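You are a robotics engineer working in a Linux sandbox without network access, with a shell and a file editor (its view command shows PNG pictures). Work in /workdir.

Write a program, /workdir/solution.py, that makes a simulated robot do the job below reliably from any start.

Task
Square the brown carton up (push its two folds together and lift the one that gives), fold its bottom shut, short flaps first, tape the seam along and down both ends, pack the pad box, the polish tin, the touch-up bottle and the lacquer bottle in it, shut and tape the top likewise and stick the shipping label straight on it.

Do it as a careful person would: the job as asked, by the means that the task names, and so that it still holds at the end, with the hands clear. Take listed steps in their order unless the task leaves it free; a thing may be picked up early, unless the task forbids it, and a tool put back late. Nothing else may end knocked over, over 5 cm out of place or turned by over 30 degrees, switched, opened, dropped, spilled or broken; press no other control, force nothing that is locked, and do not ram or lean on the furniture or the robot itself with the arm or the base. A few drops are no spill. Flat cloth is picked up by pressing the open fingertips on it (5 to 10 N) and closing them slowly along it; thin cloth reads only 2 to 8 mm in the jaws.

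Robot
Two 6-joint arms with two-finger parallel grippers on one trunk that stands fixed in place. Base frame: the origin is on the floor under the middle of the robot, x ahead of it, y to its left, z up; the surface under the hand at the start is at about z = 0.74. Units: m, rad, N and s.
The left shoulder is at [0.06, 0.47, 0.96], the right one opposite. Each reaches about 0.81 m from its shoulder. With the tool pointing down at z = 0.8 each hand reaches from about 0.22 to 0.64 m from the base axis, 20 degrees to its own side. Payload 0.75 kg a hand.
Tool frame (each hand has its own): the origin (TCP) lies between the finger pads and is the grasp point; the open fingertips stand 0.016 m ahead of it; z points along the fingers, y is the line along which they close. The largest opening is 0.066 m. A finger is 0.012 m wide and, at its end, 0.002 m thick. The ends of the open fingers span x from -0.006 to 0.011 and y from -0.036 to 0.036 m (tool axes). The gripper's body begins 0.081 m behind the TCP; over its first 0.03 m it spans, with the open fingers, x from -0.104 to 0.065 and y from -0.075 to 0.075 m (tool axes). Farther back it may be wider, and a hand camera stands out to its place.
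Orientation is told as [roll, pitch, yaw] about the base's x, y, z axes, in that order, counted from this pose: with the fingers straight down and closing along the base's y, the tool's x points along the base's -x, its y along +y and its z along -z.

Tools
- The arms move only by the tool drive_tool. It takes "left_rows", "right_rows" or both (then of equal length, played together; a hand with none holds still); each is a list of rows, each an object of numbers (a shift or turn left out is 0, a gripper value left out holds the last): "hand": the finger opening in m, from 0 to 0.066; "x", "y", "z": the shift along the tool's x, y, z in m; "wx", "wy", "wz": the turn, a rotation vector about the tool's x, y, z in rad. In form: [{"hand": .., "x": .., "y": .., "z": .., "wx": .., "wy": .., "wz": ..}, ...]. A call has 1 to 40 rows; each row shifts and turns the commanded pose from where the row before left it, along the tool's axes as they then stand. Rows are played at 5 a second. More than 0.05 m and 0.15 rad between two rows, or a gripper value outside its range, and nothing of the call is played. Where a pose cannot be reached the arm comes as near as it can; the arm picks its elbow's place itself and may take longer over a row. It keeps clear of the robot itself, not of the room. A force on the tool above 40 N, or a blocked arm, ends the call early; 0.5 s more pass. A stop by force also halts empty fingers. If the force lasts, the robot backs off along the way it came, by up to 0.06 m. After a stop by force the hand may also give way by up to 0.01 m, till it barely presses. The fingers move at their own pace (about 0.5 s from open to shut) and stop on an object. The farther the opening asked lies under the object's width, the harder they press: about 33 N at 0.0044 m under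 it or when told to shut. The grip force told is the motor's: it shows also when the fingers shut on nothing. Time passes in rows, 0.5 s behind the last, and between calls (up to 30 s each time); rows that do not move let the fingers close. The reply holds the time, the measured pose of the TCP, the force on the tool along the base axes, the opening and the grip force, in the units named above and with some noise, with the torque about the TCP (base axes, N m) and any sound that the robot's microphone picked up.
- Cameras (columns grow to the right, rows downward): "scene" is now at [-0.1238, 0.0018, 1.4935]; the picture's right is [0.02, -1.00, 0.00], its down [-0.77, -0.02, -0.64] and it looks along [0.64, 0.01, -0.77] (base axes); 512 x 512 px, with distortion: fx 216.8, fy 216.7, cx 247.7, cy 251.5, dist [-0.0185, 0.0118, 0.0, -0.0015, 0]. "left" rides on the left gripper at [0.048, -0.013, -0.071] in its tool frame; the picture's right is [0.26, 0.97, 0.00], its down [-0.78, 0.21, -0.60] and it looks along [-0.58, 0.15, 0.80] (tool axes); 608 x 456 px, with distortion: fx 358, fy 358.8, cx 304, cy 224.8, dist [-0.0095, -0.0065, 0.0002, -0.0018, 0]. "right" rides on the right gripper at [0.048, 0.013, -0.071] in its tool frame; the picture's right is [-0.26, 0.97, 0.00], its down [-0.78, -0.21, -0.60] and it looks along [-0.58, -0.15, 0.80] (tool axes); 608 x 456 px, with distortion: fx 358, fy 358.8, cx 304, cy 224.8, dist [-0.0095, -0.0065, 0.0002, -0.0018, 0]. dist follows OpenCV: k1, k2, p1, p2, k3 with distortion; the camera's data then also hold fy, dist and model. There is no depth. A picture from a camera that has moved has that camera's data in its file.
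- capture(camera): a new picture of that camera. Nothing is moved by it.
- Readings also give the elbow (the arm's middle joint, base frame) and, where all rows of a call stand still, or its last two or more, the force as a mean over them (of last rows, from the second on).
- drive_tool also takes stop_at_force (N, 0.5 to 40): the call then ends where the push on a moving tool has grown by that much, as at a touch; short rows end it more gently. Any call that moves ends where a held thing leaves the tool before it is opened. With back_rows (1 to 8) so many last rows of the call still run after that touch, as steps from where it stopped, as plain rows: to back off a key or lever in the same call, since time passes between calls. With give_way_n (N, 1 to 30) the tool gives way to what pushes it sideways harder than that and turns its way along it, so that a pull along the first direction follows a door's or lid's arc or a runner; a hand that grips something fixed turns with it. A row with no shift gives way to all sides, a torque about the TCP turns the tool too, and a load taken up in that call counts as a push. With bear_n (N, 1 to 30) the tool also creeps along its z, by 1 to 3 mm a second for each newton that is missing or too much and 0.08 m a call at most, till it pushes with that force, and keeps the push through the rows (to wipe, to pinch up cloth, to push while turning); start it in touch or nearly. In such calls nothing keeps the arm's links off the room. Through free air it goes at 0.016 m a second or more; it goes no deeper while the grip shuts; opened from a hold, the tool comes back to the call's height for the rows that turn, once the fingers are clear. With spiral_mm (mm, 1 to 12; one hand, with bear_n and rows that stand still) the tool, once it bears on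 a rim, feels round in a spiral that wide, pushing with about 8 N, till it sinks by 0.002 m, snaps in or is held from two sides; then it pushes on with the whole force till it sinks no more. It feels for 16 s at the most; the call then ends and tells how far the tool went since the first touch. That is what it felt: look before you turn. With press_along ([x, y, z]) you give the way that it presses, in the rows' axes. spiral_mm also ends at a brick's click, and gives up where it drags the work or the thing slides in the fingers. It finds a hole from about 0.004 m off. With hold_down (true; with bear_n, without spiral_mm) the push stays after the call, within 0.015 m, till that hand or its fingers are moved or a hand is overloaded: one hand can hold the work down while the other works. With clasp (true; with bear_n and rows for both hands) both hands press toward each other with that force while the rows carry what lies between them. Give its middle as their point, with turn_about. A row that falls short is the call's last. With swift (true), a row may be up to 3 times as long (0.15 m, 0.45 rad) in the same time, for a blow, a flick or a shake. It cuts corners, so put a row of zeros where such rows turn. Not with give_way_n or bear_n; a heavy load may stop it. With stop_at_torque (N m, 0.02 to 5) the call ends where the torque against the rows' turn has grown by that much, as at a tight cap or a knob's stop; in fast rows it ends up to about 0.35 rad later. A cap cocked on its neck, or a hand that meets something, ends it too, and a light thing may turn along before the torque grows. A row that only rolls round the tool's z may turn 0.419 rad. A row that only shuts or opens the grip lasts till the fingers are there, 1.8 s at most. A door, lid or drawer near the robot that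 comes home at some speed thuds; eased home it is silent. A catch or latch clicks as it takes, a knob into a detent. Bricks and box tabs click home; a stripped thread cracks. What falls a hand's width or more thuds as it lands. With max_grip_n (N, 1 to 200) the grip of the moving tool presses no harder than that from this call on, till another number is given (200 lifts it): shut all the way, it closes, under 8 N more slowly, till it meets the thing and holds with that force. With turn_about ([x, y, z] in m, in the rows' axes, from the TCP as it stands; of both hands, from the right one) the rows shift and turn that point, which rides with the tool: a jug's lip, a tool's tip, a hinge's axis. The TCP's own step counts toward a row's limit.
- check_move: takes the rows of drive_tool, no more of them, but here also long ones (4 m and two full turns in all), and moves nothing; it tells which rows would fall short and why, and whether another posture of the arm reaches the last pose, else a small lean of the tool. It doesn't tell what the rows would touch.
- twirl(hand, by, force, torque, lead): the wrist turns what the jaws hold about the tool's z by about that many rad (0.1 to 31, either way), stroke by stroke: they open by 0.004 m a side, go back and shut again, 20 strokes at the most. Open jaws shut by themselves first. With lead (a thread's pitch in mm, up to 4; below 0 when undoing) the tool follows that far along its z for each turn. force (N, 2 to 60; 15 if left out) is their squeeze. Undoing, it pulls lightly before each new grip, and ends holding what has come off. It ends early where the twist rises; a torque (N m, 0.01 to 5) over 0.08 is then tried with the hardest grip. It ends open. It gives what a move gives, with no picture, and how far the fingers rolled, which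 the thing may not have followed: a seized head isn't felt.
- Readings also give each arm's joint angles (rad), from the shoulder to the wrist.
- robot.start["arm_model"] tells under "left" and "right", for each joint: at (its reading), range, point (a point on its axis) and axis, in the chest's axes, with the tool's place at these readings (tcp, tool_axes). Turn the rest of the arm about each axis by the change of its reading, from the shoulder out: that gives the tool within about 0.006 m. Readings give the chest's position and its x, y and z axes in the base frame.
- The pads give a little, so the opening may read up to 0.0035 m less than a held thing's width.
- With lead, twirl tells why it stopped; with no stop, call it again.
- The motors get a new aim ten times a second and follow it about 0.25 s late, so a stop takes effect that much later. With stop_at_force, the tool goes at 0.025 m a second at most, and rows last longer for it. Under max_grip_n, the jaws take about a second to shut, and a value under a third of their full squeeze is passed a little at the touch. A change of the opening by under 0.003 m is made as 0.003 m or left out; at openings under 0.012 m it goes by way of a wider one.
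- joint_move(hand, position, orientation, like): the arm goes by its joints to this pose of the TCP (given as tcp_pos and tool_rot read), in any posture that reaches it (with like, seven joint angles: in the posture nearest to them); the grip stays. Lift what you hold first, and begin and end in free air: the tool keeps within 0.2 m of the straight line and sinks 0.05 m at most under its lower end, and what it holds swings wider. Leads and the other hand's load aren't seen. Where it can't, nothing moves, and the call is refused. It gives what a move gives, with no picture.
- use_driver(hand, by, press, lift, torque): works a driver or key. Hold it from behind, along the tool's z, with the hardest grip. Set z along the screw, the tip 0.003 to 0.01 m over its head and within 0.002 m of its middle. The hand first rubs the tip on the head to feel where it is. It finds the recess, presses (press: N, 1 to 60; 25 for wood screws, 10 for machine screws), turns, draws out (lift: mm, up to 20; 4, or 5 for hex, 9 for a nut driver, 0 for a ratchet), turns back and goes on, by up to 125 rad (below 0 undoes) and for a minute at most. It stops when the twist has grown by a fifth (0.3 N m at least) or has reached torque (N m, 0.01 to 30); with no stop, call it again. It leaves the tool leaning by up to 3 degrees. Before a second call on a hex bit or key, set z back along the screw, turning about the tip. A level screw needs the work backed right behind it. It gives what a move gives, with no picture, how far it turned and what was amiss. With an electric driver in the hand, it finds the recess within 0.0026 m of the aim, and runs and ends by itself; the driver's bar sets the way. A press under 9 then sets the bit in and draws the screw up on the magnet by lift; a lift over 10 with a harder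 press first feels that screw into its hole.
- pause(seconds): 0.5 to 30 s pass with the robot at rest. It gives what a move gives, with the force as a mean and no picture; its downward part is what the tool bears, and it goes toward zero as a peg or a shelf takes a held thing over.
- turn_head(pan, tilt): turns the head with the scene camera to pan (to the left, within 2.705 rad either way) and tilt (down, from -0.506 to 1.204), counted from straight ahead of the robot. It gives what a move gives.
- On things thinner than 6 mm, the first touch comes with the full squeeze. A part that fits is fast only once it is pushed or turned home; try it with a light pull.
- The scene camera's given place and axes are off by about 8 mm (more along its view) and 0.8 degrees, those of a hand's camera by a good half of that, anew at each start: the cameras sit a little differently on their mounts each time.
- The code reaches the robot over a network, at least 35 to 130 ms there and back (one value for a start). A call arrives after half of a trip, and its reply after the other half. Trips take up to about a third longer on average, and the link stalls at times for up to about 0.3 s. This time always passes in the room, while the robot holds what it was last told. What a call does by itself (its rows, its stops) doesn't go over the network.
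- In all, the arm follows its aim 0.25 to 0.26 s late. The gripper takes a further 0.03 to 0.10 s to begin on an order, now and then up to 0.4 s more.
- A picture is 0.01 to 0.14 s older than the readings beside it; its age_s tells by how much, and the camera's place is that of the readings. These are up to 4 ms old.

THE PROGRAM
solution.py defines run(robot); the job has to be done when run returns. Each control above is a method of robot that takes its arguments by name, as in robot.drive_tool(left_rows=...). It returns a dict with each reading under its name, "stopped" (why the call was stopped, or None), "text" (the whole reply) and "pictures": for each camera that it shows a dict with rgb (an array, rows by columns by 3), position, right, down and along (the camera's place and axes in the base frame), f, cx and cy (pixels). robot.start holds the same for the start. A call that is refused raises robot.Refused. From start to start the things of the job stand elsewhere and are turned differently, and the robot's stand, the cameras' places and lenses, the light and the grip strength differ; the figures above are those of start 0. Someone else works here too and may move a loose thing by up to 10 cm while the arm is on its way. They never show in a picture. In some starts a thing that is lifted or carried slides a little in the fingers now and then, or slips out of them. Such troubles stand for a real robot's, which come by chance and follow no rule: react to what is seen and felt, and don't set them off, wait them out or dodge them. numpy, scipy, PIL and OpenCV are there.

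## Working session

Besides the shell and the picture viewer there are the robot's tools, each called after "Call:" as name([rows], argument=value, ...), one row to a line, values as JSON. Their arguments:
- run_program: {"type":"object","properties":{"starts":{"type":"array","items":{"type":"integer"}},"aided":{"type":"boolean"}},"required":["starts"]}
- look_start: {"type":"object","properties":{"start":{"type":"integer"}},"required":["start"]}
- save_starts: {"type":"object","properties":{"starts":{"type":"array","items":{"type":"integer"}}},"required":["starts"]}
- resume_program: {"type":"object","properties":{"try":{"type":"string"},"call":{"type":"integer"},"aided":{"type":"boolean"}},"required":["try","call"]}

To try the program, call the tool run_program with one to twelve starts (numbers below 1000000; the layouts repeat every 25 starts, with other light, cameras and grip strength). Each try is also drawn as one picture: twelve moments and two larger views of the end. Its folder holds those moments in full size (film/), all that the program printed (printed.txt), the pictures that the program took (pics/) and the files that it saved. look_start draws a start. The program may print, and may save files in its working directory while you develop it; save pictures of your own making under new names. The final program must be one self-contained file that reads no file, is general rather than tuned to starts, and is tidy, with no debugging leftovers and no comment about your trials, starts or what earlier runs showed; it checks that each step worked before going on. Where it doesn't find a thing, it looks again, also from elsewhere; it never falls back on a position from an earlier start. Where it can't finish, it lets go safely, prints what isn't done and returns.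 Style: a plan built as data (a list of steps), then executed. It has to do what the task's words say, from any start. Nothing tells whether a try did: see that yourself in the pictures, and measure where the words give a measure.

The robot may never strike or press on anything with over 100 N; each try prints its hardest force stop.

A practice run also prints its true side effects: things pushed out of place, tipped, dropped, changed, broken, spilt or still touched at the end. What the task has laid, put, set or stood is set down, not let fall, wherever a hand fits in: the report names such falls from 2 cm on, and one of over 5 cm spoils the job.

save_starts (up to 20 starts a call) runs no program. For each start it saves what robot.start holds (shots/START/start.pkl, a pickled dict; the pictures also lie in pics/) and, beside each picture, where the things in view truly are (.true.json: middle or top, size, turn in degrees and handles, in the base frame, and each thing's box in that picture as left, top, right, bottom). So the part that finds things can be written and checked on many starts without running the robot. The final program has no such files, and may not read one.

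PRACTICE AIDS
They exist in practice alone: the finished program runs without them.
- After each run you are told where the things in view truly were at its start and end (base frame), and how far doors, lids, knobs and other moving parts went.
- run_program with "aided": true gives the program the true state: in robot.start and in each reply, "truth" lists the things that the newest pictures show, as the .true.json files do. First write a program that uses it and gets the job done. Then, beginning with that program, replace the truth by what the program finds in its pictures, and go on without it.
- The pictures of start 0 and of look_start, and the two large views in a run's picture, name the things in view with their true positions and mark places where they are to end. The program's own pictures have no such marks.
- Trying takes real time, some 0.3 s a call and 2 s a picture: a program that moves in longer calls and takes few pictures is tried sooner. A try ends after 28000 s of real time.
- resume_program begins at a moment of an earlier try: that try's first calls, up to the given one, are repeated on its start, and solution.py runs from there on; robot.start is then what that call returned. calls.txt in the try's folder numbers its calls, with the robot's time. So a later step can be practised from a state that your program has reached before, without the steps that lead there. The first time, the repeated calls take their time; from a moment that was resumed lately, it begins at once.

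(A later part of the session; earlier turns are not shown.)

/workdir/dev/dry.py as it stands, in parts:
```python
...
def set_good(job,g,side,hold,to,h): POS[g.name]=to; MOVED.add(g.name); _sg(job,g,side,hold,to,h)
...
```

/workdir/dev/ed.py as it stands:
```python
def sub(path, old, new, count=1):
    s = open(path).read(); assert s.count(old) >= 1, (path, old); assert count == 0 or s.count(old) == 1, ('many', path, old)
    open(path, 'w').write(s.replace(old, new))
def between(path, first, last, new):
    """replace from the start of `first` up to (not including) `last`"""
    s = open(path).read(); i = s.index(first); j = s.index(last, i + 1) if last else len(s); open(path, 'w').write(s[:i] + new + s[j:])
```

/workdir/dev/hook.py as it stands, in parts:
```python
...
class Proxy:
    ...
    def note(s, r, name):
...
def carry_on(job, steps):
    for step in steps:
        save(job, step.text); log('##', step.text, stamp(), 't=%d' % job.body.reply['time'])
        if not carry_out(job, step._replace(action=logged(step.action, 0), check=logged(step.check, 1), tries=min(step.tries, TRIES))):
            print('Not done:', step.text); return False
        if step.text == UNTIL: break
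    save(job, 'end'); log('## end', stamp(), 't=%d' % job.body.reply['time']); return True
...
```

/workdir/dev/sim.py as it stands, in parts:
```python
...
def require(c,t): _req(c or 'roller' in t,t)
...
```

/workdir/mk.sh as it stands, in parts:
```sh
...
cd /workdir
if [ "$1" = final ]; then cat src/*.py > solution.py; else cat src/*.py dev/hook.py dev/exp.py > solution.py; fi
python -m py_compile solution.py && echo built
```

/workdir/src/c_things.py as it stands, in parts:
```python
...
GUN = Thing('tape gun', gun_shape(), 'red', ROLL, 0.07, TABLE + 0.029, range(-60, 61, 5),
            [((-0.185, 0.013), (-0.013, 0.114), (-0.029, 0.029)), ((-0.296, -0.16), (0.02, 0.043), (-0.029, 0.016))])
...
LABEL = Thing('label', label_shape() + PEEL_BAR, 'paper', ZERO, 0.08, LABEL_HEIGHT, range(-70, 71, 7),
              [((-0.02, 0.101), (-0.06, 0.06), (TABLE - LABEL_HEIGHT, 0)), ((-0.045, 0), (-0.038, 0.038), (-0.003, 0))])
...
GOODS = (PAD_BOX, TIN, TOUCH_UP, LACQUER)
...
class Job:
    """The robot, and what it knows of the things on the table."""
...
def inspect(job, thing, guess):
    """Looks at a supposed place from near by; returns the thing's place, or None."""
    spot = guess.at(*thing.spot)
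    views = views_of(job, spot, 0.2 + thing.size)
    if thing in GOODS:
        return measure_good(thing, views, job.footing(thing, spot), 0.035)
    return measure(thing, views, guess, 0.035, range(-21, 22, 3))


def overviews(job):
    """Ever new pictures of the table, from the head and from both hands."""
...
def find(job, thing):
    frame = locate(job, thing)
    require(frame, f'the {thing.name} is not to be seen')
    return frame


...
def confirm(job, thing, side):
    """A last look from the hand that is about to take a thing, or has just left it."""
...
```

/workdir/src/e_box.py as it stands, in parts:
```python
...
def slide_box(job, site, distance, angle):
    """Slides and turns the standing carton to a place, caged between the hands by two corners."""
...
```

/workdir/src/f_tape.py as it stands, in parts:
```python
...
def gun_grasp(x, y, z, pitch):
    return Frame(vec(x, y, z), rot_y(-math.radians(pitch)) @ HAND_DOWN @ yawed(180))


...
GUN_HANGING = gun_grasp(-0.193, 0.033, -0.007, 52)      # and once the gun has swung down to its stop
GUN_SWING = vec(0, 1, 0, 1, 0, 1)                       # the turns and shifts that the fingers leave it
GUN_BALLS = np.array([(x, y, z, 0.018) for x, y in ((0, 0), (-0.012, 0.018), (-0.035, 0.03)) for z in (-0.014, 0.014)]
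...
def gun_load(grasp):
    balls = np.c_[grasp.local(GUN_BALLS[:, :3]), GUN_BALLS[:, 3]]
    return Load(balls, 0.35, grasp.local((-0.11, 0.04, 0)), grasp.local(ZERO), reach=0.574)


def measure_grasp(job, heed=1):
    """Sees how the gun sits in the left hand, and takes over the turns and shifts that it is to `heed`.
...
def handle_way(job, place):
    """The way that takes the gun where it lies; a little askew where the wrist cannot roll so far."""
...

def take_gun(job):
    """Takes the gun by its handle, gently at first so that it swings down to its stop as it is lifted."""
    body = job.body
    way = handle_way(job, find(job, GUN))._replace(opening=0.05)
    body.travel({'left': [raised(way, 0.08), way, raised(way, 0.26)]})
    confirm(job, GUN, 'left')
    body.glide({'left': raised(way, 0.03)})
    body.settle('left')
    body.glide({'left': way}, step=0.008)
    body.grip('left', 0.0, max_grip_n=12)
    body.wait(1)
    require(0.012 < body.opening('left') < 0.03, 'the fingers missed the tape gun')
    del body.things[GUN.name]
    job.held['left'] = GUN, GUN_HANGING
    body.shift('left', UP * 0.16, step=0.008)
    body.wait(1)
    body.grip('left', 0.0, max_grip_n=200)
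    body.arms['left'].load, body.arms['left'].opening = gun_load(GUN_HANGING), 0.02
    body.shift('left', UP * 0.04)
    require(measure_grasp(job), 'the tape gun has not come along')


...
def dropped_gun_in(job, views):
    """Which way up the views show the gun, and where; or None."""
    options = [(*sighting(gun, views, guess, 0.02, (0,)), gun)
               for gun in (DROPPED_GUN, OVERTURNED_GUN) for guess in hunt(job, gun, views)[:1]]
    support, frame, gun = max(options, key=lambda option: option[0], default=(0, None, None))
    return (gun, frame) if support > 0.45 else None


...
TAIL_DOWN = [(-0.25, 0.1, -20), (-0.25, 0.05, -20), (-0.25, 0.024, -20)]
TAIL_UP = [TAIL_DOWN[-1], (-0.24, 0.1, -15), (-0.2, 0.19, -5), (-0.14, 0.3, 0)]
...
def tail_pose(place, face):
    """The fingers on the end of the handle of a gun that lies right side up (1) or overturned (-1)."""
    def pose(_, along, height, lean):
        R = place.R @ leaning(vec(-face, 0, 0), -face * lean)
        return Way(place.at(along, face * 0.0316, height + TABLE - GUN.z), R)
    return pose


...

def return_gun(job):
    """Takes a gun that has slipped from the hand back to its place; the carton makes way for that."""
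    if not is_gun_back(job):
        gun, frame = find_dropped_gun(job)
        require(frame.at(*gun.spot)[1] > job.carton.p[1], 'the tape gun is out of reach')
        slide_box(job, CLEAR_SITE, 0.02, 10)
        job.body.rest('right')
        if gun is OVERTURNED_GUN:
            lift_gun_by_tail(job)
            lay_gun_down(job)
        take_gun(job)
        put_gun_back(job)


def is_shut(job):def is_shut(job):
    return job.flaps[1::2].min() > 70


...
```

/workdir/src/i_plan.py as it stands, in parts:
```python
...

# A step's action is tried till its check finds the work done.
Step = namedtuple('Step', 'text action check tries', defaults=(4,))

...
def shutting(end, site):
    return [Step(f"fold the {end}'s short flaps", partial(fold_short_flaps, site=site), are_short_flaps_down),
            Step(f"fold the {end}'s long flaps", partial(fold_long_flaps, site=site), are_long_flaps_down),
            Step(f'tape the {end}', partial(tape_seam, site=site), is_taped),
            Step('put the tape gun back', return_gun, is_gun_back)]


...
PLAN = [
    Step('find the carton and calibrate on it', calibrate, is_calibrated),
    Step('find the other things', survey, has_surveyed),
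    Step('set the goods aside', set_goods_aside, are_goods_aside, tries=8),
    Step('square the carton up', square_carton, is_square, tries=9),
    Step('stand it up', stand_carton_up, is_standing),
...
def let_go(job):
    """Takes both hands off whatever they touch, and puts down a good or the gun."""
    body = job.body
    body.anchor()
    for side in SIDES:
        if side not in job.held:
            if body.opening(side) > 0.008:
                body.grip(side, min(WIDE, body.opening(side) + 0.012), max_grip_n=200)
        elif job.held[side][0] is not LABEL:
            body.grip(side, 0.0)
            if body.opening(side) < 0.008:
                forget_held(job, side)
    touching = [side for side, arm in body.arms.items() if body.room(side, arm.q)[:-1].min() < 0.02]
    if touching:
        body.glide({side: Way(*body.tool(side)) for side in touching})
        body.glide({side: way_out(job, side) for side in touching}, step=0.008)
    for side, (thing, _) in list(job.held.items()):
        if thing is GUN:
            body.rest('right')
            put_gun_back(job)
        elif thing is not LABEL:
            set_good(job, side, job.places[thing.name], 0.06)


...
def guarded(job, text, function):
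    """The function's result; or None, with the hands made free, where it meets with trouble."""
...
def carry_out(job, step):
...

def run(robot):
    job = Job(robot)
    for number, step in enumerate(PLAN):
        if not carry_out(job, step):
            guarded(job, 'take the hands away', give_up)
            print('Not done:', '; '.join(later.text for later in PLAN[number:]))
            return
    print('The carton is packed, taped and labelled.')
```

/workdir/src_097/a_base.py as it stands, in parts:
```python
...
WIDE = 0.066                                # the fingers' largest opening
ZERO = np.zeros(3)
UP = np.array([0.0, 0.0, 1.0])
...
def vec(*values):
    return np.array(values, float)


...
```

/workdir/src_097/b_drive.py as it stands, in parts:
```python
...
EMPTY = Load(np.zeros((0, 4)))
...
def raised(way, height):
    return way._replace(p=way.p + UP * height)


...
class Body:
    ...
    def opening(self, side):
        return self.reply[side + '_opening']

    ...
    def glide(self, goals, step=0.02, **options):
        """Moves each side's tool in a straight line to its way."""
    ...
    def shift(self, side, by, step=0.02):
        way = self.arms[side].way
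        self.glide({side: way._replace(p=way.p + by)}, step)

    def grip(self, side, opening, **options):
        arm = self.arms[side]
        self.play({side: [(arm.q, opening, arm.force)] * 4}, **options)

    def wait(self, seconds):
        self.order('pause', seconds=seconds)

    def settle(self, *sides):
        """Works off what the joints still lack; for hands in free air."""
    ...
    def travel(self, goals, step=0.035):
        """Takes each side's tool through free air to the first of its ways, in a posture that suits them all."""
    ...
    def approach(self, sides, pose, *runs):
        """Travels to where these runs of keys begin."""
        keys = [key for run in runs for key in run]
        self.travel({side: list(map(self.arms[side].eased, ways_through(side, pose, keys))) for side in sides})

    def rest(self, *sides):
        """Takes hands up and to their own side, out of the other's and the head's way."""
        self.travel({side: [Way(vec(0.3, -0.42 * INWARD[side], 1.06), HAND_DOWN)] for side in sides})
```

```bash
cd /workdir && cat src/g_goods.py && cat dev/gunsim.py && diff src_097/f_tape.py src/f_tape.py | head -60
```

```text
# ---------------------------------------------------------------- the goods

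SQUEEZE = 12        # the force that they are gripped with

# The places where goods wait to be packed, by their azimuth and distance from the right shoulder.
PARKING = [(-3, 0.5), (-16, 0.5), (-29, 0.5), (-42, 0.5), (-10, 0.38), (-36, 0.38)]

# A good's place in the carton: along and across the seam, the floor's height there, and how the hand may hold it.
Berth = namedtuple('Berth', 'along across floor facing styles')


def hold_on(good, facing, lean, offset=0.0, roll=0, skew=0):
    """The tool in a good's frame: its bulky side toward `facing`, its pads `offset` along from the middle."""
    R = yawed(facing + skew) @ turn_about((1, 0, 0), roll) @ leaning(vec(1, 0, 0), lean)
    height = min(good.spans[0][2][1] - 0.009, 0.054 - 0.012 * sin(lean) ** 2)
    return Frame(heading(facing) * offset + UP * height - R @ vec(TIP_MIDDLE, 0, TIP - 0.007), R)


def is_on_long_side(frame):
    return abs(frame.R[2, 1]) > 0.9


def hold_styles(good, frame):
    """The leans and slants that a good may be taken with, the plainest first."""
    leans = 10, 20, 30, 40, 48, 54
    if is_on_long_side(frame):
        return list(itertools.product((*leans, -40), (0,), (90, -90)))
    if not frame.is_upright:
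        leans = [way * lean for lean in range(40, 141, 10) for way in (1, -1)]
        styles = itertools.product(leans, (0,), (0, -8, 8), (0,))
    elif is_round(good):
        styles = itertools.product((*leans, 60, -40, -50), (0,), (0, -8, 8), (0,))
    else:
        styles = itertools.product((0, *leans, -40), (0, -0.015, -0.025), (0, -8, 8, -16, 16), (0, -10, 10, -20, 20))
    plainest = vec(0 if frame.is_upright else 90, 0, 0, 0)
    return sorted(styles, key=lambda style: np.abs(np.abs(style) - plainest) @ (0.5, 800, 2.5, 2))


def descent(arm, way, height, slant=0.0):
    """Ways that come down to this one, leaning away from the shoulder where the reach needs it.

    With a slant they come from behind the fingers, so that the hand's camera has the goal in view.
    """
    wanted, sideways = min(0.2, arm.most_leeway(way) - 0.005), np.cross(way.p - SHOULDER[arm.side], UP)
    ways, lean, back = [way], 0, UP - slant * way.R[:, 2] * (1, 1, 0)
    for rise in height * np.linspace(0, 1, 6 + int(height / 0.015))[1:] ** 1.3:
        point = way.p + back * rise
        while arm.most_leeway(high := Way(point, turn_about(sideways, lean) @ way.R)) < wanted and lean < 40:
            lean += 2
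        ways.insert(0, high)
    return ways


def opening_for(good):
    return min(WIDE, np.ptp(good.spans[0][1]) + 0.026)


def ease_of(job, side, good, tool):
    """How well an arm can come down to a tool pose, by its leeway and its gap to other things; or None."""
    arm = job.body.arms[side]
    if arm.most_leeway(tool) < 0.035:
        return None
    track, least = arm.best_track(descent(arm, Way(*tool), 0.06, 1))
    if least < 0.03:
        return None
    gap = min(job.body.room(side, q, opening_for(good), [good.name])[1:-1].min() for q in track[::-4])
    q = track[-1]
    balls = arm.balls(q, opening_for(good))
    over_table = balls[:, 2] - balls[:, 3] - TABLE
    if gap < 0.002 or abs(q[4]) < STRAIGHT or over_table[[0, 4]].min() < 0.002 or over_table[8:].min() < 0.005:
        return None
    return 3 * min(least, 0.2) + 15 * min(gap, 0.03) - 0.08 * abs(q[5]) - 0.05 * abs(q[3])


def easiest(job, side, good, options):
    """Of these frames and holds for a good, the pair that an arm manages best; or None."""
    rated = [(ease, option) for option in options if (ease := ease_of(job, side, good, option[0] * option[1]))]
    return max(rated, key=lambda pair: pair[0])[1] if rated else None


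def hold_for(job, side, good, frame, style):
    option = easiest(job, side, good, [(frame, hold_on(good, facing, *style))
                                       for facing in range(0, 360, 5 if is_round(good) else 180)])
    return option and option[1]


def plan_carry(job, side, good, goals):
    """A hold that an arm can take a good with, and a frame from the first list of goals that suits it; or None."""
    frame = job.places[good.name]
    for style in hold_styles(good, frame):
        hold = hold_for(job, side, good, frame, style)
        for frames in goals if hold else ():
            option = easiest(job, side, good, [(goal, hold) for goal in frames])
            if option:
                return good, side, hold, option[0]
    return None


def parking_goals(job, good, rest):
    """The free places beside the right arm. The pad box, or a fallen good's foot, is to point away from it."""
    taken = [job.places[other.name].p for other in GOODS if other is not good or job.places[good.name].is_upright]
    if rest is BASE:
        turns = range(0, 360, 15) if is_round(good) else (0, -20, 20, 180, 160, 200)
    else:
        turns = range(140, 221, 20)
    spots = [level(*(SHOULDER['right'] + heading(azimuth) * distance)[:2], TABLE, azimuth)
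             for azimuth, distance in PARKING]
    return [[spot * level(0, 0, 0, angle) * rest for angle in turns]
            for spot in spots if all(norm(point - spot.p) > 0.085 for point in taken)]


def relay_goals(job, good, rest):
    """Places on the flat carton from where the right arm can take a good on."""
    def suits(frame):
        leans = (30,) if rest is BASE else (50, -50)
        return (is_round(good) and rest is BASE) or any(hold_for(job, 'right', good, frame, (lean,)) for lean in leans)

    if job.opened > 2 or job.is_on_carton(job.places[good.name].p):
        return []
    spots = [job.carton * level(x, y, FLAT_HEIGHT, 0) for x, y in ((0.02, -0.12), (0.07, -0.15), (-0.03, -0.1))]
    return [list(filter(suits, (spot * level(0, 0, 0, angle) * rest for angle in range(0, 360, 15)))) for spot in spots]


def plan_shove(job, good):
    """An arm, and the ways on which its shut fingers can push a good toward a shoulder; or None."""
    body, middle = job.body, job.footing(good, job.places[good.name].at(*good.spot)).p + UP * 0.011
    others, shut = body.blocks((good.name, 'backdrop'))[1:], hand_balls(0)
    options = itertools.product((0.07, 0.045), SIDES[::-1], (0, -25, 25, -50, 50), SIDES, range(10, 55, 4))
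    for length, target, swerve, side, lean in options:
        push = heading(azimuth_of(SHOULDER[target] - middle) + swerve)
        way = fingertips_at(middle, leaning(heading(azimuth_of(middle - SHOULDER[side])), lean), opening=0.0)
        while gaps_to_blocks(np.c_[Frame(way.p, way.R).place(shut[:, :3]), shut[:, 3]],
                             body.things[good.name]).min() < 0.005:
            way = way._replace(p=way.p - push * 0.004)
        ways = [way._replace(p=way.p + push * gone) for gone in np.linspace(0, length, 12)]
        if (gaps_to_blocks(np.r_[middle + push * length, 0.03][None], others).min() > 0
                and body.arms[side].best_track(ways)[1] > 0.03
                and all(ease_of(job, side, good, Frame(end.p, end.R)) for end in (ways[0], ways[-1]))):
            return good, side, ways
    return None


def pick_good(job, good, side, hold):
    body, arm, sizes = job.body, job.body.arms[side], np.ptp(good.spans[0], axis=1)
    length, width, height = sizes[0], sizes[np.abs(hold.R[:, 1]).argmax()], sizes[2]
    ways = descent(arm, Way(*(job.places[good.name] * hold)), 0.06, 1)
    body.travel({side: [ways[0]._replace(opening=WIDE)] + ways[1:]})
    ways = descent(arm, Way(*(confirm(job, good, side) * hold)), 0.06, 1)
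    body.follow({side: [way._replace(opening=opening_for(good)) for way in ways[:4]]})
    body.settle(side)
    body.follow({side: ways[4:]})
    body.grip(side, 0.0, max_grip_n=SQUEEZE)
    body.wait(0.5)
    job.sure.discard(good.name)
    require(-0.007 < body.opening(side) - width < 0.012, f'the fingers missed the {good.name}')
    del body.things[good.name]
    job.held[side] = good, hold
    arm.load, arm.opening = Load(np.array([[*hold.local(UP * height / 2), norm((length, height)) / 2]])), width
    body.follow({side: descent(arm, ways[-1], 0.05)[-2::-1]})


def set_good(job, side, frame, height, slant=1):
    """Sets down what a hand holds, from that height, and goes back up."""
    body, arm, (good, hold) = job.body, job.body.arms[side], job.held[side]
    ways = descent(arm, raised(Way(*(frame * hold)), 0.002), height)
    body.travel({side: ways}, step=0.025)
    middle = len(ways) // 3
    body.follow({side: ways[1:middle]})
    body.settle(side)
    require(body.opening(side) > 0.012, f'the {good.name} has slipped out')
    body.follow({side: ways[middle:]})
    arm.load = EMPTY
    body.grip(side, min(WIDE, body.opening(side) + 0.014), max_grip_n=200)
    del job.held[side]
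    job.note(good, frame)
    body.follow({side: descent(arm, ways[-1], height, slant)[-2::-1]})


def make_room_for(job, side):
    if abs(job.body.arms[OTHER[side]].way.p[1]) < 0.35:
        job.body.rest(OTHER[side])


def carry(job, good, side, hold, goal):
    make_room_for(job, side)
    pick_good(job, good, side, hold)
    set_good(job, side, goal, 0.06)
    job.body.grip(side, WIDE)
    confirm(job, good, side)


def shove(job, good, side, ways):
    body, arm = job.body, job.body.arms[side]
    down = descent(arm, ways[0], 0.06, 1)
    make_room_for(job, side)
    body.travel({side: [down[0]._replace(opening=WIDE)] + down[1:] + ways})
    confirm(job, good, side)
    body.grip(side, 0.0)
    job.sure.discard(good.name)
    body.follow({side: down[1:] + ways[1:] + descent(arm, ways[-3], 0.06)[::-1]})
    body.grip(side, WIDE)
    job.note(good, job.places[good.name].moved(ways[-2].p - ways[0].p))
    find(job, good)


def handier_rests(good, frame):
    """How a fallen good may be laid on its way to standing. From its long side, the pad box goes onto its end."""
    if is_on_long_side(frame):
        on_end, on_side = good.fallen
        return [level(0, 0, 0, yaw) * on_end * level(0, 0, 0, end) for yaw in (90, -90) for end in (0, 180)] + [on_side]
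    return [] if frame.is_upright else good.fallen[:1]


def move_toward_parking(job, goods):
    """Moves one of these goods on.

    What the right arm cannot reach, the left one hands on by way of the flat carton. A fallen good that cannot be
    stood up as it lies is first laid handier, and what neither hand can take is shoved nearer.
    """
    standing = [(good, BASE) for good in goods]
    lying = [(good, rest) for good in goods for rest in handier_rests(good, job.places[good.name])]
    carries = (plan_carry(job, side, good, goals(job, good, rest)) for wishes in (standing, lying)
               for side, goals in (('right', parking_goals), ('left', relay_goals)) for good, rest in wishes)
    for action, plans in ((carry, carries), (shove, (plan_shove(job, good) for good in goods))):
        if plan := next(filter(None, plans), None):
            action(job, *plan)
            return
    raise Failure(f'the {goods[0].name} is out of reach')


def is_parked(job, good):
    frame = job.places[good.name]
    return good.name in job.sure and frame.is_upright and frame.p[1] < SHOULDER['right'][1] + 0.01


def set_goods_aside(job):
    """Clears the middle of the table."""
    for good in GOODS:
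        if good.name not in job.sure:
            find(job, good)
    for _ in range(3 * len(GOODS)):
        if waiting := [good for good in GOODS if not is_parked(job, good)]:
            waiting.sort(key=lambda good: norm(job.places[good.name].p - SHOULDER['right']))
            move_toward_parking(job, waiting)


def are_goods_aside(job):
    return all(is_parked(job, good) for good in GOODS)


def pack(job, good, berth):
    """Stands a good on the carton's floor, clear of where the flaps will swing."""
    def best_hold():
        holds = (hold_for(job, 'right', good, job.places[good.name], style) for style in berth.styles)
        return next(filter(None, holds), None)

    def distance(other):
        return norm(job.places[other.name].p - job.places[good.name].p)

    body = job.body
    find(job, good)
    for _ in range(3):
        if not best_hold():
            crowd = [other for other in GOODS if other.name in body.things and distance(other) < 0.1]
            move_toward_parking(job, sorted(crowd, key=distance))
    hold = best_hold()
    require(hold, f'the {good.name} is out of reach')
    look(job)
    body.rest('left')
    box, yaw = job.carton, berth.facing - azimuth_of(-hold.R[:, 0])
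    goal = box * level(berth.along, berth.across, TABLE + berth.floor - box.p[2], yaw)
    pick_good(job, good, 'right', hold)
    body.travel({'right': descent(body.arms['right'], Way(*(goal * hold)), 0.197)}, step=0.025)
    confirm_carton(job)
    set_good(job, 'right', goal, 0.195, slant=0)
    del body.things[good.name]


def is_packed(job, good):
    """Looks where the good was set down; failing that, on the table and then all over the carton's floor."""
    def is_inside(frame):
        return (np.abs(floor.local(frame.p)[:2]) < (LENGTH / 2, WIDTH / 2)).all()

    floor, last = job.carton * level(0, 0, TABLE + 0.006 - job.carton.p[2], 0), job.places[good.name]
    if is_inside(last) and measure(good, [job.eyes.peer('right', last.at(*good.spot), -UP, 0.3)], last, 0.02):
        return True
    found = locate(job, good)
    if found and not is_inside(found):
        return False
    job.body.things.pop(good.name, None)
    for slant in (0, 0.25, -0.25):
        views = [job.eyes.peer('right', floor.p, floor.R[:, 1] * slant - UP, 0.3)]
        if any(measure_good(good, views, floor * level(along, 0, 0, 0), 0.055) for along in (-0.06, 0, 0.06)):
            return True
    return False


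# offline: a dropped gun at random places beside the standing carton is taken home
s0=open('/workdir/dev/sim.py').read().rsplit("if __name__",1)[0]
s0=s0.replace("    for i,st in enumerate(PLAN):\n","""    rnd=np.random.default_rng(seed); top=seed%2; site=TOP_SITE if top else BOTTOM_SITE
    job.body.rest(*SIDES); job.note(LABEL,T['label']); job.note(GUN,T[GUN.name]); job.note_backdrop(T['label'].p[0]+.12); job.gun_home=T[GUN.name]
    f=place_at(job,site); job.carton=level(*f.p[:2],.8425 if top else .911,f.yaw); job.stands=True; job.opened=90; job.lower=90*top; job.flaps=vec(90,90,90,90); note_standing(job)
    while True:
        g=level(rnd.uniform(.3,.52),rnd.uniform(.1,.36),GUN.z,rnd.normal(0,45))*level(.1415,-.0505,0,0); bl=np.c_[g.place(GUN_BALLS[:,:3]),GUN_BALLS[:,3]]
        if gaps_to_blocks(bl,b.things['carton']+b.things['label']+FIXTURES[1:2]).min()>-.004: break
    T[GUN.name]=g; info.append('top%d gun %s y%d'%(top,np.round(g.at(-.187,.03,0)[:2],2),g.yaw))
    G['sighting']=lambda th,v,gs,*a:(.9 if norm(T[th.name].p-gs.p)<.03 else 0,T[th.name])
    def pb(job): ORIG['put_gun_back'](job); T[GUN.name]=job.gun_home; info.append('c%s'%np.round(job.carton.p[:2],2))
    G['put_gun_back']=pb
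    for i,st in enumerate([Step('',return_gun,is_gun_back)]):
""").replace("'plan_pinch')}","'plan_pinch','put_gun_back')}")
exec(s0)
from multiprocessing import Pool
with Pool(2,maxtasksperchild=1) as p:
    for r in p.imap(simulate,range(int(sys.argv[1]),int(sys.argv[2]))): print(r,flush=True)
142d141
<     job.gun_home = job.gun_home or job.places[GUN.name]
163d161
<     job.gun_home = None
168c166,248
< def is_shut(job):
---
> def dropped_gun_in(job, views):
>     """Which way up the views show the gun, and where; or None."""
>     options = [(*sighting(gun, views, guess, 0.02, (0,)), gun)
>                for gun in (DROPPED_GUN, OVERTURNED_GUN) for guess in hunt(job, gun, views)[:1]]
>     support, frame, gun = max(options, key=lambda option: option[0], default=(0, None, None))
>     return (gun, frame) if support > 0.45 else None
> 
> 
> def find_dropped_gun(job):
>     for views in overviews(job):
>         rough = dropped_gun_in(job, views)
>         if found := rough and dropped_gun_in(job, views_of(job, rough[1].at(-0.15, 0, 0), 0.4)):
>             job.note(*found)
>             return found
>     raise Failure('the tape gun is not to be seen')
> 
> 
> # The end of the handle as the gun is lifted by it and laid down again: along the gun, over the table, and the lean.
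> TAIL_DOWN = [(-0.25, 0.1, -20), (-0.25, 0.05, -20), (-0.25, 0.024, -20)]
> TAIL_UP = [TAIL_DOWN[-1], (-0.24, 0.1, -15), (-0.2, 0.19, -5), (-0.14, 0.3, 0)]
> TAIL_SLANT = [(-0.08, 0.3, 0), (-0.08, 0.275, 35), (-0.147, 0.245, 30)]
> TAIL_BACK = [TAIL_SLANT[-1], (-0.195, 0.22, 20), (-0.25, 0.17, 0), (-0.265, 0.1, -15), (-0.25, 0.033, -20)]
> 
> 
> def tail_pose(place, face):
>     """The fingers on the end of the handle of a gun that lies right side up (1) or overturned (-1)."""
>     def pose(_, along, height, lean):
>         R = place.R @ leaning(vec(-face, 0, 0), -face * lean)
>         return Way(place.at(along, face * 0.0316, height + TABLE - GUN.z), R)
>     return pose
> 
> 
> def lift_gun_by_tail(job):
>     """Takes the overturned gun so that it hangs straight down, and can be laid on its other side."""
>     body = job.body
>     body.approach(['left'], tail_pose(job.places[GUN.name], -1), TAIL_DOWN, TAIL_UP)
>     pose = tail_pose(confirm(job, OVERTURNED_GUN, 'left'), -1)
>     body.glide({'left': pose('left', *TAIL_DOWN[1])._replace(opening=0.05)})
>     body.settle('left')
>     body.sweep(['left'], pose, TAIL_DOWN[1:])
>     grip_handle(job, OVERTURNED_GUN, GUN_DANGLING)
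>     body.sweep(['left'], pose, TAIL_UP)
>     tighten_grip(job)
> 
> 
> def lay_gun_down(job):
>     """Lays the dangling gun right side up, at about its place."""
>     def merit(place):
>         keys = TAIL_SLANT + TAIL_BACK[1:]
>         return min(0.1, arm.best_track([arm.eased(way) for way in ways_through('left', tail_pose(place, 1), keys)])[1])
> 
>     body, arm, home = job.body, job.body.arms['left'], job.gun_home
>     place = max((level(0.54, home.p[1], GUN.z, yaw) for yaw in (0, 6, -6, 12, -12, 18, -18)), key=merit)
```

```bash
cd /workdir && cat > /tmp/e1.py <<'EOF'
exec(open('dev/ed.py').read())
F='src/f_tape.py'
sub(F,'def is_shut(job):def is_shut(job):','def is_shut(job):')
sub(F,"GUN_SWING = vec(","GUN_DANGLING = gun_grasp(-0.25, 0.0316, 0, 90)          # or when it hangs by the end of its handle\nGUN_SWING = vec(")
between(F,'def take_gun(job):','def dropped_gun_in(','''def grip_handle(job, gun, grasp):
    """Grips gently, so that the gun swings between the fingers as it is lifted."""
    body = job.body
    body.grip('left', 0.0, max_grip_n=12)
    body.wait(1)
    require(0.012 < body.opening('left') < 0.03, 'the fingers missed the tape gun')
    del body.things[gun.name]
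    job.held['left'] = gun, grasp


def tighten_grip(job, load):
    body = job.body
    body.wait(1)
    body.grip('left', 0.0, max_grip_n=200)
    body.arms['left'].load, body.arms['left'].opening = load, 0.02


def release_handle(job, place):
    job.body.grip('left', 0.05, max_grip_n=200)
    del job.held['left']
    job.note(GUN, place)
    job.body.shift('left', UP * 0.08, step=0.015)


def take_gun(job):
    """Takes the gun by its handle and lets it swing down to its stop."""
    body = job.body
    way = handle_way(job, find(job, GUN))._replace(opening=0.05)
    body.travel({'left': [raised(way, 0.08), way, raised(way, 0.26)]})
    confirm(job, GUN, 'left')
    body.glide({'left': raised(way, 0.03)})
    body.settle('left')
    body.glide({'left': way}, step=0.008)
    grip_handle(job, GUN, GUN_HANGING)
    body.shift('left', UP * 0.16, step=0.008)
    tighten_grip(job, gun_load(GUN_HANGING))
    body.shift('left', UP * 0.04)
    require(measure_grasp(job), 'the tape gun has not come along')


def put_gun_back(job):
    """Lowers the gun onto its place, where it swings back to level between the loosened fingers."""
    body, way = job.body, handle_way(job, job.gun_home)
    body.travel({'left': [raised(way, 0.22), way]}, step=0.025)
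    body.glide({'left': raised(way, 0.145)}, step=0.015)
    body.arms['left'].load = EMPTY
    body.grip('left', 0.0, max_grip_n=12)
    body.glide({'left': raised(way, 0.002)}, step=0.008)
    release_handle(job, job.gun_home)


''')
sub(F,"    tighten_grip(job)\n","    tighten_grip(job, gun_load(GUN_DANGLING)._replace(point=ZERO))\n")
sub(F,"""    body.approach(['left'], tail_pose(job.places[GUN.name], -1), TAIL_DOWN, TAIL_UP)
""","""    body.approach(['left'], tail_pose(job.places[GUN.name], -1), TAIL_DOWN, TAIL_UP)
    body.grip('left', WIDE)
""")
sub(F,"""    return_gun(job)
    slide_box(job, site""","""    if job.attempt:
        return_gun(job)
    slide_box(job, site""")
P='src/i_plan.py'
sub(P,"""# A step's action is tried till its check finds the work done.
Step = namedtuple('Step', 'text action check tries', defaults=(4,))""","""# A step's action is tried till its check finds the work done. The job goes on without it only if it is not vital.
Step = namedtuple('Step', 'text action check tries is_vital', defaults=(4, True))""")
sub(P,"Step('put the tape gun back', return_gun, is_gun_back)]","Step('put the tape gun back', return_gun, is_gun_back, is_vital=False)]")
sub(P,"""        if thing is GUN:
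            body.rest('right')
            put_gun_back(job)
        elif thing is not LABEL:
            set_good(job, side, job.places[thing.name], 0.06)
""","""        if thing in GOODS:
            set_good(job, side, job.places[thing.name], 0.06)
        elif thing is not LABEL:
            body.rest('right')
            (put_gun_back if thing is GUN else lay_gun_down)(job)
""")
between(P,'def run(robot):',"    print('The carton is packed","""def run(robot):
    job, done = Job(robot), {step.text: False for step in PLAN}
    for step in PLAN:
        done[step.text] = carry_out(job, step)
        if step.is_vital and not done[step.text]:
            guarded(job, 'take the hands away', give_up)
            break
    undone = [text for text in done if not done[text]]
""")
sub(P,"    print('The carton is packed, taped and labelled.')","    print('Not done: ' + '; '.join(undone) if undone else 'The carton is packed, taped and labelled.')")
sub('dev/hook.py',"print('Not done:', step.text); return False","print('Not done:', step.text)\n            if step.is_vital: return False")
EOF
python /tmp/e1.py && ./mk.sh && tail -30 src/i_plan.py && cat dev/sim.py | head -90 && cat src/e_box.py
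```

```text
built
    except Failure as trouble:
        print(f'Trying to {text}: {trouble}.')
    for _ in range(3):
        try:
            let_go(job)
            break
        except Failure as trouble:
            print(f'Letting go: {trouble}.')
    return None


def carry_out(job, step):
    for job.attempt in range(step.tries):
        guarded(job, step.text, step.action)
        verdicts = (guarded(job, step.text, step.check) for _ in range(3))
        done = next((verdict for verdict in verdicts if verdict is not None), None)
        if done or done is None:
            return done
    return False


def run(robot):
    job, done = Job(robot), {step.text: False for step in PLAN}
    for step in PLAN:
        done[step.text] = carry_out(job, step)
        if step.is_vital and not done[step.text]:
            guarded(job, 'take the hands away', give_up)
            break
    undone = [text for text in done if not done[text]]
    print('Not done: ' + '; '.join(undone) if undone else 'The carton is packed, taped and labelled.')
# offline logic test: fake kinematic robot, vision replaced by the truth; reports failures and least gaps per step
import glob,sys,pickle,time,traceback
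for f in sorted(glob.glob('/workdir/src/*.py')): exec(compile(open(f).read(),f,'exec'))
exec(open('/workdir/dev/lay.py').read().split("if __name__")[0])
s_=open('/workdir/dev/off.py').read(); exec(s_[s_.index('class Fake'):])
np.set_printoptions(suppress=True,linewidth=200,precision=3)
LEAF=pickle.load(open('/workdir/dev/leaf.pkl','rb'))
def simulate(n):
    seed,n=n,n%25; o=lay(n); F=Fake(startof(n)); job=Job(F); b=job.body; out=[]
    if seed>=25:
        rnd=np.random.default_rng(seed); E=np.load('/workdir/dev/errs.npy'); k=2*rnd.integers(len(E)//2)
        for i,a in enumerate(b.arms.values()): a.errors=E[k+i]
    T={g.name:level(*o[g.name]['centre'][:2],TABLE,o[g.name]['yaw']) for g in GOODS}
    x=o.get('red tape gun',dict(centre=[.474,.363,.769],yaw=9)); T[GUN.name]=level(*x['centre'],x['yaw'])*level(.1415,-.0505,0,0)
    x=o['shipping label']; T['label']=level(*x['centre'],x['yaw']+90)
    yaw=o['brown carton inside']['yaw']+90; p=vec(*o['brown carton back wall']['centre'])+heading(yaw+90)*.14; T['carton']=level(p[0],p[1],TABLE,yaw)
    G=globals(); G.update(ORIG)
    class V: frame=None
    Eyes.snap=lambda s,c:V(); Eyes.calibrate=lambda s,v,sh,f:(f,.9)
    G['hunt']=lambda job,th,v,**k:[T[th.name]]; G['shows_tape']=lambda *a:True
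    G['sighting']=lambda th,v,g,*a:(.9,T[th.name] if norm(T[th.name].p-g.p)<.03 else g)
    def lac(job,shape_for,gs,sp): watch(job,job.carton.place(corners_of(shape_for(*gs[0])).mean(0))); return vec(*gs[0])
    G['look_at_carton']=lac
    G['fit']=lambda v,m,g,*a:Fit(vec(*g),.9,100,0)
    def sg(job,side,frame,h,**k): T[job.held[side][0].name]=frame; ORIG['set_good'](job,side,frame,h,**k); F.held[side]=0
    G['set_good']=sg
    def pg(job,good,side,hold): F.held[side]=good.spans[0][1][1]*2; ORIG['pick_good'](job,good,side,hold)
    G['pick_good']=pg
    def ca(job,good,side,hold,goal): info.append('%s:%s%d'%(good.name[:3],side[0],np.degrees(np.arccos(-hold.R[2,2])))); ORIG['carry'](job,good,side,hold,goal)
    G['carry']=ca
    def tg(job): F.held['left']=.02; ORIG['take_gun'](job); F.held['left']=0
    G['take_gun']=tg
    def pp(job,l): r=ORIG['plan_pinch'](job,l); info.append('pinch%d/%d'%r); return r
    G['plan_pinch']=pp
    class S(list):
        def __contains__(s,x): return True
    b.sounds=S(); worst={}; info=[]
    leaf=block(level(*LEAF[n][0],LEAF[n][1])*Frame(ZERO,turn_about((0,1,0),27)),(0,.01),(-.21,.21),(0,.297)) if n not in (5,6,13) else block(Frame(vec(.7,0,.74),turn_about((0,1,0),27)),(0,.01),(-.3,.3),(0,.297))
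    play=Body.play
    def spy(tracks,**k):
        L=max(map(len,tracks.values())); fn=sys._getframe(2).f_code.co_name
        for i in range(0,L,2):
            balls={s:b.arms[s].balls(*((tracks[s][min(i,len(tracks[s])-1)][:2]) if s in tracks else ())) for s in SIDES}
            names=['deck','foot','foot','post','leaf']+[k for k,bs in b.things.items() if k not in('carton','backdrop','unknown') for _ in bs]; blocks=FIXTURES[1:]+[leaf]+[x for k,bs in b.things.items() if k not in('carton','backdrop','unknown') for x in bs]
            for s in tracks:
                for nm,g in list(zip(names,gaps_to_blocks(balls[s],blocks)))+[('arm',gap_between(*balls.values()))]:
                    if nm=='foot' or (nm=='label' and b.arms[s].load.balls.size==4) or (nm in (x.name for x in GOODS) and fn in('pick_good','set_good','carry')) or (nm==GUN.name and fn in('take_gun','put_gun_back','glide')) or (nm=='label' and fn=='peel_label'): continue
                    key=(cur[0],s[0],nm[:6])
                    if VERB and g<LIM: print(key,fn,i,L,round(g*1e3),b.arms[s].posture(tracks[s][min(i,len(tracks[s])-1)][0]).tool.p)
                    if g<worst.get(key,LIM): worst[key]=g
        play(b,tracks,**k)
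    b.play=spy; cur=['']; t0=time.time()
    for i,st in enumerate(PLAN):
        cur[0]='%d%s'%(i,getattr(st.action,'func',st.action).__name__[:10])
        try: st.action(job); require(st.check(job),'check')
        except Failure as f:
            out.append('FAIL %s: %s @%s'%(cur[0],f,'>'.join('%s:%d'%(x.name,x.lineno) for x in traceback.extract_tb(sys.exc_info()[2])[1:-1]))); break
    return '%2d t=%d cpu=%d %s %s | %s'%(seed,F.t,time.time()-t0,' '.join(info),' '.join(out),' '.join('%s/%s/%s=%d'%(*k,v*1e3) for k,v in worst.items() if not (k[2]=='arm' and v>.0015 or k[0].startswith('18') and k[2]=='label')))
_req=require
def require(c,t): _req(c or 'roller' in t,t)
LIM=.004; import os; VERB=os.environ.get('VERB')
ORIG={k:globals()[k] for k in('set_good','pick_good','carry','take_gun','plan_pinch')}
if __name__=='__main__':
    from multiprocessing import Pool
    with Pool(2,maxtasksperchild=1) as p:
        for r in p.imap(simulate,[int(a) for a in sys.argv[1:]] or range(25)): print(r,flush=True)
# ---------------------------------------------------------------- the standing carton
# Its frame lies in the middle of its upper rim, with x along the seam.

BOTTOM_SITE = Site(level(0.345, 0.015, TABLE, 41), (0.15, 0, 0.12, 0.04), 0.015)        # to fold and tape its bottom
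TURNING_SITE = Site(level(0.36, -0.04, TABLE, 90), (0.245, -0.05, 0.03, 0.068), 0.08)   # to turn it over
TOP_SITE = Site(level(0.35, 0.003, TABLE, 42), (0.16, 0, 0.075, 0.045), 0.04)           # to pack, fold and tape its top
LABEL_SITE = Site(level(0.37, -0.07, TABLE, 90), (0.14, -0.1, 0.075, 0.1), 0.08)        # to label it
CLEAR_SITE = Site(level(0.345, 0.01, TABLE, 42), (0, 0, 0.03, 0.2), 0.12)               # to get at a dropped tape gun
CLASP = 5                               # the force that it is lifted with
SLIGHT_FLARE, WIDE_FLARE = -28, -45     # the long flaps' angles that let a hand in to the short flaps, and to the floor


def note_standing(job):
    flare = max(0, *(-FLAP * sin(angle) for angle in job.flaps[1::2]))
    top = max(CARD, *(FLAP * cos(angle) for angle in job.flaps))
    x, y = LENGTH / 2 + CARD, WIDTH / 2 + CARD + flare
    job.body.things['carton'] = [block(job.carton, (-x, x), (-y, y), (TABLE - job.carton.p[2], top))]


def look_at_standing(job):
    def shape_for(opened, *flaps):
        return carton_shape(opened, flaps, job.lower)

    stages = ((0, 0), (0, -45), (90, -45), (90, 0), (90, 45), (90, 90))
    guesses = [(job.opened, *job.flaps)] + [(90, *stage, *stage) for stage in stages]
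    job.opened, *flaps = look_at_carton(job, shape_for, guesses, (6, 15, 20, 15, 20))
    job.flaps = vec(*flaps)
    note_standing(job)


def look(job):
    (look_at_standing if job.stands else look_at_lying)(job)


def cage_pose(leans, play):
    """The open fingers either side of one of two opposite corners."""
    def pose(side, x, y, z, yaw, lift, gap):
        box, sign = level(x, y, z, yaw), -INWARD[side]
        on_end = box.at(sign * (LENGTH / 2 + CARD + play), sign * (WIDTH / 2 + CARD - 0.028), lift - 0.0185)
        on_side = box.at(sign * (LENGTH / 2 + CARD - 0.046), sign * (WIDTH / 2 + CARD + 0.0025), lift - 0.0185)
        inward, opening = np.cross(UP, unit(on_side - on_end)), norm(on_side - on_end)
        return fingertips_at((on_end + on_side) / 2 - inward * gap, leaning(inward, leans[side]), TIP_BACK, opening)
    return pose


def cage_lean(arm, keys):
    """The lean with which an arm goes best through these keys: with a bent wrist, and clear of the deck."""
    def merit(lean):
        track, least = arm.best_track(ways_through(arm.side, cage_pose({arm.side: lean}, 0), keys))
        if not track:
            return -math.inf
        gaps = [gaps_to_blocks(arm.balls(q), FIXTURES[1:2])[0] for q in track[::4]]
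        return min(least, 0.15) + 15 * min(*gaps, 0.005) + 0.5 * min(*(abs(q[4]) for q in track), STRAIGHT)
    return max((35, 30, 40, 25, 45, 20), key=merit)


def slide_box(job, site, distance, angle):
    """Slides and turns the standing carton to a place, caged between the hands by two corners."""
    goal = place_at(job, site)
    for _ in range(3):
        start = job.carton
        if is_near(start, goal, distance, angle):
            return
        here, beyond = (*start.p, start.yaw), np.clip(goal.yaw - start.yaw, -4, 3.5)        # it lags in the cage
        there = (*goal.p[:2], start.p[2], goal.yaw + beyond)
        after = (*there[:3], goal.yaw)
        keys = [(*here, 0.03, 0.05), (*here, 0, 0.02), (*here, 0, 0), (*there, 0, 0),
                (*after, 0, 0), (*after, 0, 0.02), (*after, 0.03, 0.05)]
        play = 0 if job.lower else 0.0025       # with both ends open it must not be squeezed
        pose = cage_pose({side: cage_lean(arm, keys) for side, arm in job.body.arms.items()}, play)
        approach_carton(job, pose, keys)
        job.body.sweep(SIDES, pose, keys, step=0.009)
        job.carton = level(*after)
        note_standing(job)
        look_at_standing(job)
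    require(is_near(job.carton, goal, 2 * distance, 2 * angle), 'the carton does not come along')


def clasp_way(side, x, y, z, yaw, roll, gap, force):
    """The open fingertips flat on one end wall; at roll 0 the hand's bulky side is up."""
    axis = heading(yaw)
    inward, across = INWARD[side] * axis, turn_about(axis, roll) @ -UP
    tilt = np.interp(roll, (5, 185), (8, -8))
    R = axes_from(inward * cos(tilt) + across * sin(tilt), across)
    point = vec(x, y, z) - inward * (LENGTH / 2 + CARD + gap + 0.006 * abs(sin(tilt)))
    return fingertips_at(point, R, opening=WIDE, force=inward * force)


def clasping_keys(place, height):
    """From beside the carton till it hangs between the hands; `place` is their middle, its yaw and their roll."""
    x, y, z, yaw, roll = place
    return [(x, y, z + 0.03, yaw, roll, 0.035, 0), (*place, 0.013, 0), (*place, 0.004, 0), (*place, 0, 0),
            (*place, 0, CLASP / 2), (*place, 0, CLASP), (x, y, height, yaw, roll, 0, CLASP)]


def roll_box(job, start, end, height):
    """Clasps the carton by its end walls, lifts it and rolls it over."""
    lift, lower = clasping_keys(start, height), clasping_keys(end, height)[::-1]
    approach_carton(job, clasp_way, lift, lower)
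    job.body.sweep(SIDES, clasp_way, lift)
    job.body.sweep(SIDES, clasp_way, [lift[-1], lower[0]], step=0.011)


def set_box_down(job, end, height):
    """Lowers the clasped carton. Where it has slid or rolled between the fingers, the hands make up for that."""
    def slipped(across, up, angle, back=0.0):
        hands = axis * Frame(ZERO, turn_about((1, 0, 0), back))
        return placed(hands * Frame(vec(0, across, up), turn_about((1, 0, 0), angle)), shape)

    def rolling(back):
        return [(x, y, height, yaw, roll + angle, 0, CLASP) for angle in (0, back)]

    def can_roll(back):
        keys = rolling(1.1 * back) + clasping_keys((x, y, z, yaw, roll + 1.1 * back), height)[::-1]
        return all(arm.trace(ways_through(side, clasp_way, keys), arm.q) for side, arm in job.body.arms.items())

    x, y, z, yaw, roll = end
    axis, views = level(x, y, height, yaw), [job.eyes.snap(camera) for camera in ('scene', *SIDES)]
    shape = placed(level(x, y, z, yaw).inverse * job.carton, carton_shape(job.opened, job.flaps, job.lower))
    slip = max((fit(views, lambda v: (slipped(*v), frames_of(views)), (0, 0, angle), (0.01, 0.01, 10),
                    (0.025, 0.015, 0.008, 0.004)) for angle in (0, -20, 20)), key=lambda result: result.support)
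    if slip.support > 0.55 and norm(slip.values * (1, 1, 0.001)) > 0.01:
        back = next(filter(can_roll, np.linspace(-slip.values[2], 0, 6)), 0)
        job.body.sweep(SIDES, clasp_way, rolling(back))
        end = x, y, height + TABLE + 0.001 - corners_of(slipped(*slip.values, back))[:, 2].min(), yaw, roll + back
    note_standing(job)
    job.body.sweep(SIDES, clasp_way, clasping_keys(end, height)[::-1], step=0.007)


def turn_box_over(job):
    """Rolls the carton from its top flaps onto its taped bottom."""
    slide_box(job, TURNING_SITE, 0.015, 6)
    x, y, _ = place_at(job, TURNING_SITE).p
    end = x, y, 0.8115, 90, 5
    roll_box(job, (*job.carton.p[:2], 0.843, job.carton.yaw, 185), end, 0.882)
    job.carton = level(x, y, TABLE + HEIGHT + 0.0015, 90)
    job.opened, job.flaps, job.lower = 180 - job.opened, vec(0, 0, 0, 0), 90
    set_box_down(job, end, 0.882)


def is_turned(job):
    look(job)
    return job.lower == 90


def flap_way(hinge, out, R, opening, angle, radius, gap, push, face=1):
    """The fingertips on a flap that is folded in by `angle`: on its outer face (1) or its inner (-1)."""
    along = UP * cos(angle) - out * sin(angle)
    normal = face * (out * cos(angle) + UP * sin(angle))
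    point = hinge + along * radius + normal * (CARD * (face > 0) + gap + 0.006 * abs(normal @ R[:, 0]))
    return fingertips_at(point, R, opening=opening, force=-normal * push)


def short_flap_pose(box, across):
    """A hand `across` the flap grips it with its outer finger's pad; one along the flap fits into the carton."""
    def pose(side, angle, radius, gap, push):
        out, opening = -INWARD[side] * box.R[:, 0], 0.03 * across
        R = leaning(out, -np.interp(angle, (70, 110), (20, 12)) - 15 * across) @ yawed(90 * across)
        way = flap_way(box.p + out * LENGTH / 2 - UP * CARD, out, R, opening, angle, radius, gap, push)
        return way._replace(p=way.p - np.sign(R[:, 1] @ out) * R[:, 1] * opening / 2)
    return pose


def long_flap_pose(box, face=1):
    def pose(side, angle, radius, gap, push):
        out = -INWARD[side] * box.R[:, 1]
        lean = np.interp(angle, (-50, 0, 25), (8, 20, 45)) if face > 0 else np.interp(angle, (-75, -45), (25, 38))
        return flap_way(box.p + out * WIDTH / 2, out, leaning(-out, lean), WIDE, angle, radius, gap, push, face)
    return pose


def bend_flaps(job, pose, near, bend, seconds, away):
    """Both hands come near a pair of flaps, bend them, hold them so and leave them."""
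    body = job.body
    bend, away = near[-1:] + bend, bend[-1:] + away
    approach_carton(job, pose, near, bend, away)
    body.sweep(SIDES, pose, near)
    body.settle(*SIDES)
    body.sweep(SIDES, pose, bend, step=0.004)
    body.wait(seconds)
    body.sweep(SIDES, pose, away, step=0.006)


def flare_long_flaps(job, site, flare):
    """Bends both long flaps outward, so that they spring back to about `flare` and a hand fits between them.

    The sides of the slanted fingers wedge the flaps' edges apart, which keeps the light carton in the middle.
    """
    def key(angle):
        radii, gaps, pushes = (0.038, 0.048, 0.055), (0, 0, 0.006), (5.5, 3, 1)
        return angle, *(np.interp(angle, (-77, -48, 0), values) for values in (radii, gaps, pushes))

    slide_box(job, site, *((0.015, 6) if job.flaps[1::2].min() < -15 else (0.008, 3.5)))
    start = max(job.flaps[1::2].max(), 0)
    bend_flaps(job, long_flap_pose(job.carton, face=-1), near=[(start, 0.1, 0.02, 0), (start, 0.055, 0.02, 0)],
               bend=[(start, 0.055, 0.008, 0), *map(key, np.linspace(-15, 1.7 * flare, 5))], seconds=6,
               away=[(flare, 0.048, 0, 0), (flare + 15, 0.055, 0.015, 0), (flare + 15, 0.09, 0.025, 0)])
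    job.flaps[1::2] = flare
    note_standing(job)


def are_long_flaps_out(job, flare):
    look(job)
    return job.flaps[1::2].max() < 0.6 * flare


def fold_short_flaps(job, site):
    """Folds both short flaps down, then far in, and holds them so that they spring back to about level.

    The first push is made with the pads, as the open carton would buckle between slippery fingers.
    """
    slide_box(job, site, 0.015, 6)
    if job.flaps[::2].min() < 25:
        bend_flaps(job, short_flap_pose(job.carton, across=True), near=[(0, 0.09, 0.02, 0), (0, 0.06, 0.008, 0)],
                   bend=[(5, 0.06, 0, 0), (45, 0.058, 0, 2), (90, 0.055, 0, 3)], seconds=5,
                   away=[(60, 0.056, 0, 0), (30, 0.058, 0.004, 0), (20, 0.07, 0.025, 0)])
        job.flaps[::2] = 48
        look(job)
    start = np.clip(job.flaps[::2].min(), 0, 70)
    bend_flaps(job, short_flap_pose(job.carton, across=False), near=[(start, 0.06, 0.04, 0), (start, 0.053, 0.01, 0)],
               bend=[(start, 0.053, 0, 0), (90, 0.05, 0, 2.5), (149, 0.047, 0, 6)], seconds=30,
               away=[(120, 0.047, 0.002, 1), (80, 0.047, 0.004, 0), (60, 0.047, 0.02, 0), (30, 0.06, 0.04, 0)])
    job.flaps[::2] = 90


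def are_short_flaps_down(job):
    look(job)
    return job.flaps[::2].min() > 70


def fold_long_flaps(job, site):
    """Folds both long flaps down; they spring back half way.

    While they lean outward, upright fingers push their edges: a push on their faces would lift the carton.
    """
    if job.attempt and job.flaps[1::2].max() < 25:      # the short flaps may be in their way
        for action in (partial(flare_long_flaps, flare=SLIGHT_FLARE), fold_short_flaps):
            action(job, site)
            look(job)
    slide_box(job, site, 0.015, 6)
    start = job.flaps[1::2].min()
    near = ([(start, 0.095, 0.02, 0), (start - 15, 0.075, 0.01, 0), (start + 10, 0.045, 0, 2)] if start < 0
            else [(start, 0.06, 0.04, 0), (start, 0.045, 0.012, 0), (start, 0.045, 0, 0)])
    bend = [key for key in ((-35, 0.045, 0, 2), (0, 0.043, 0, 5), (30, 0.045, 0, 7), (90, 0.045, 0, 7))
            if key[0] > near[2][0]]
    bend_flaps(job, long_flap_pose(job.carton), near[:2], near[2:] + bend, seconds=8,
               away=[(45, 0.045, 0, 0), (30, 0.045, 0, 0), (30, 0.06, 0.03, 0)])
    job.flaps[1::2] = 50


def are_long_flaps_down(job):
    look(job)
    return job.flaps[1::2].min() > 35
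```

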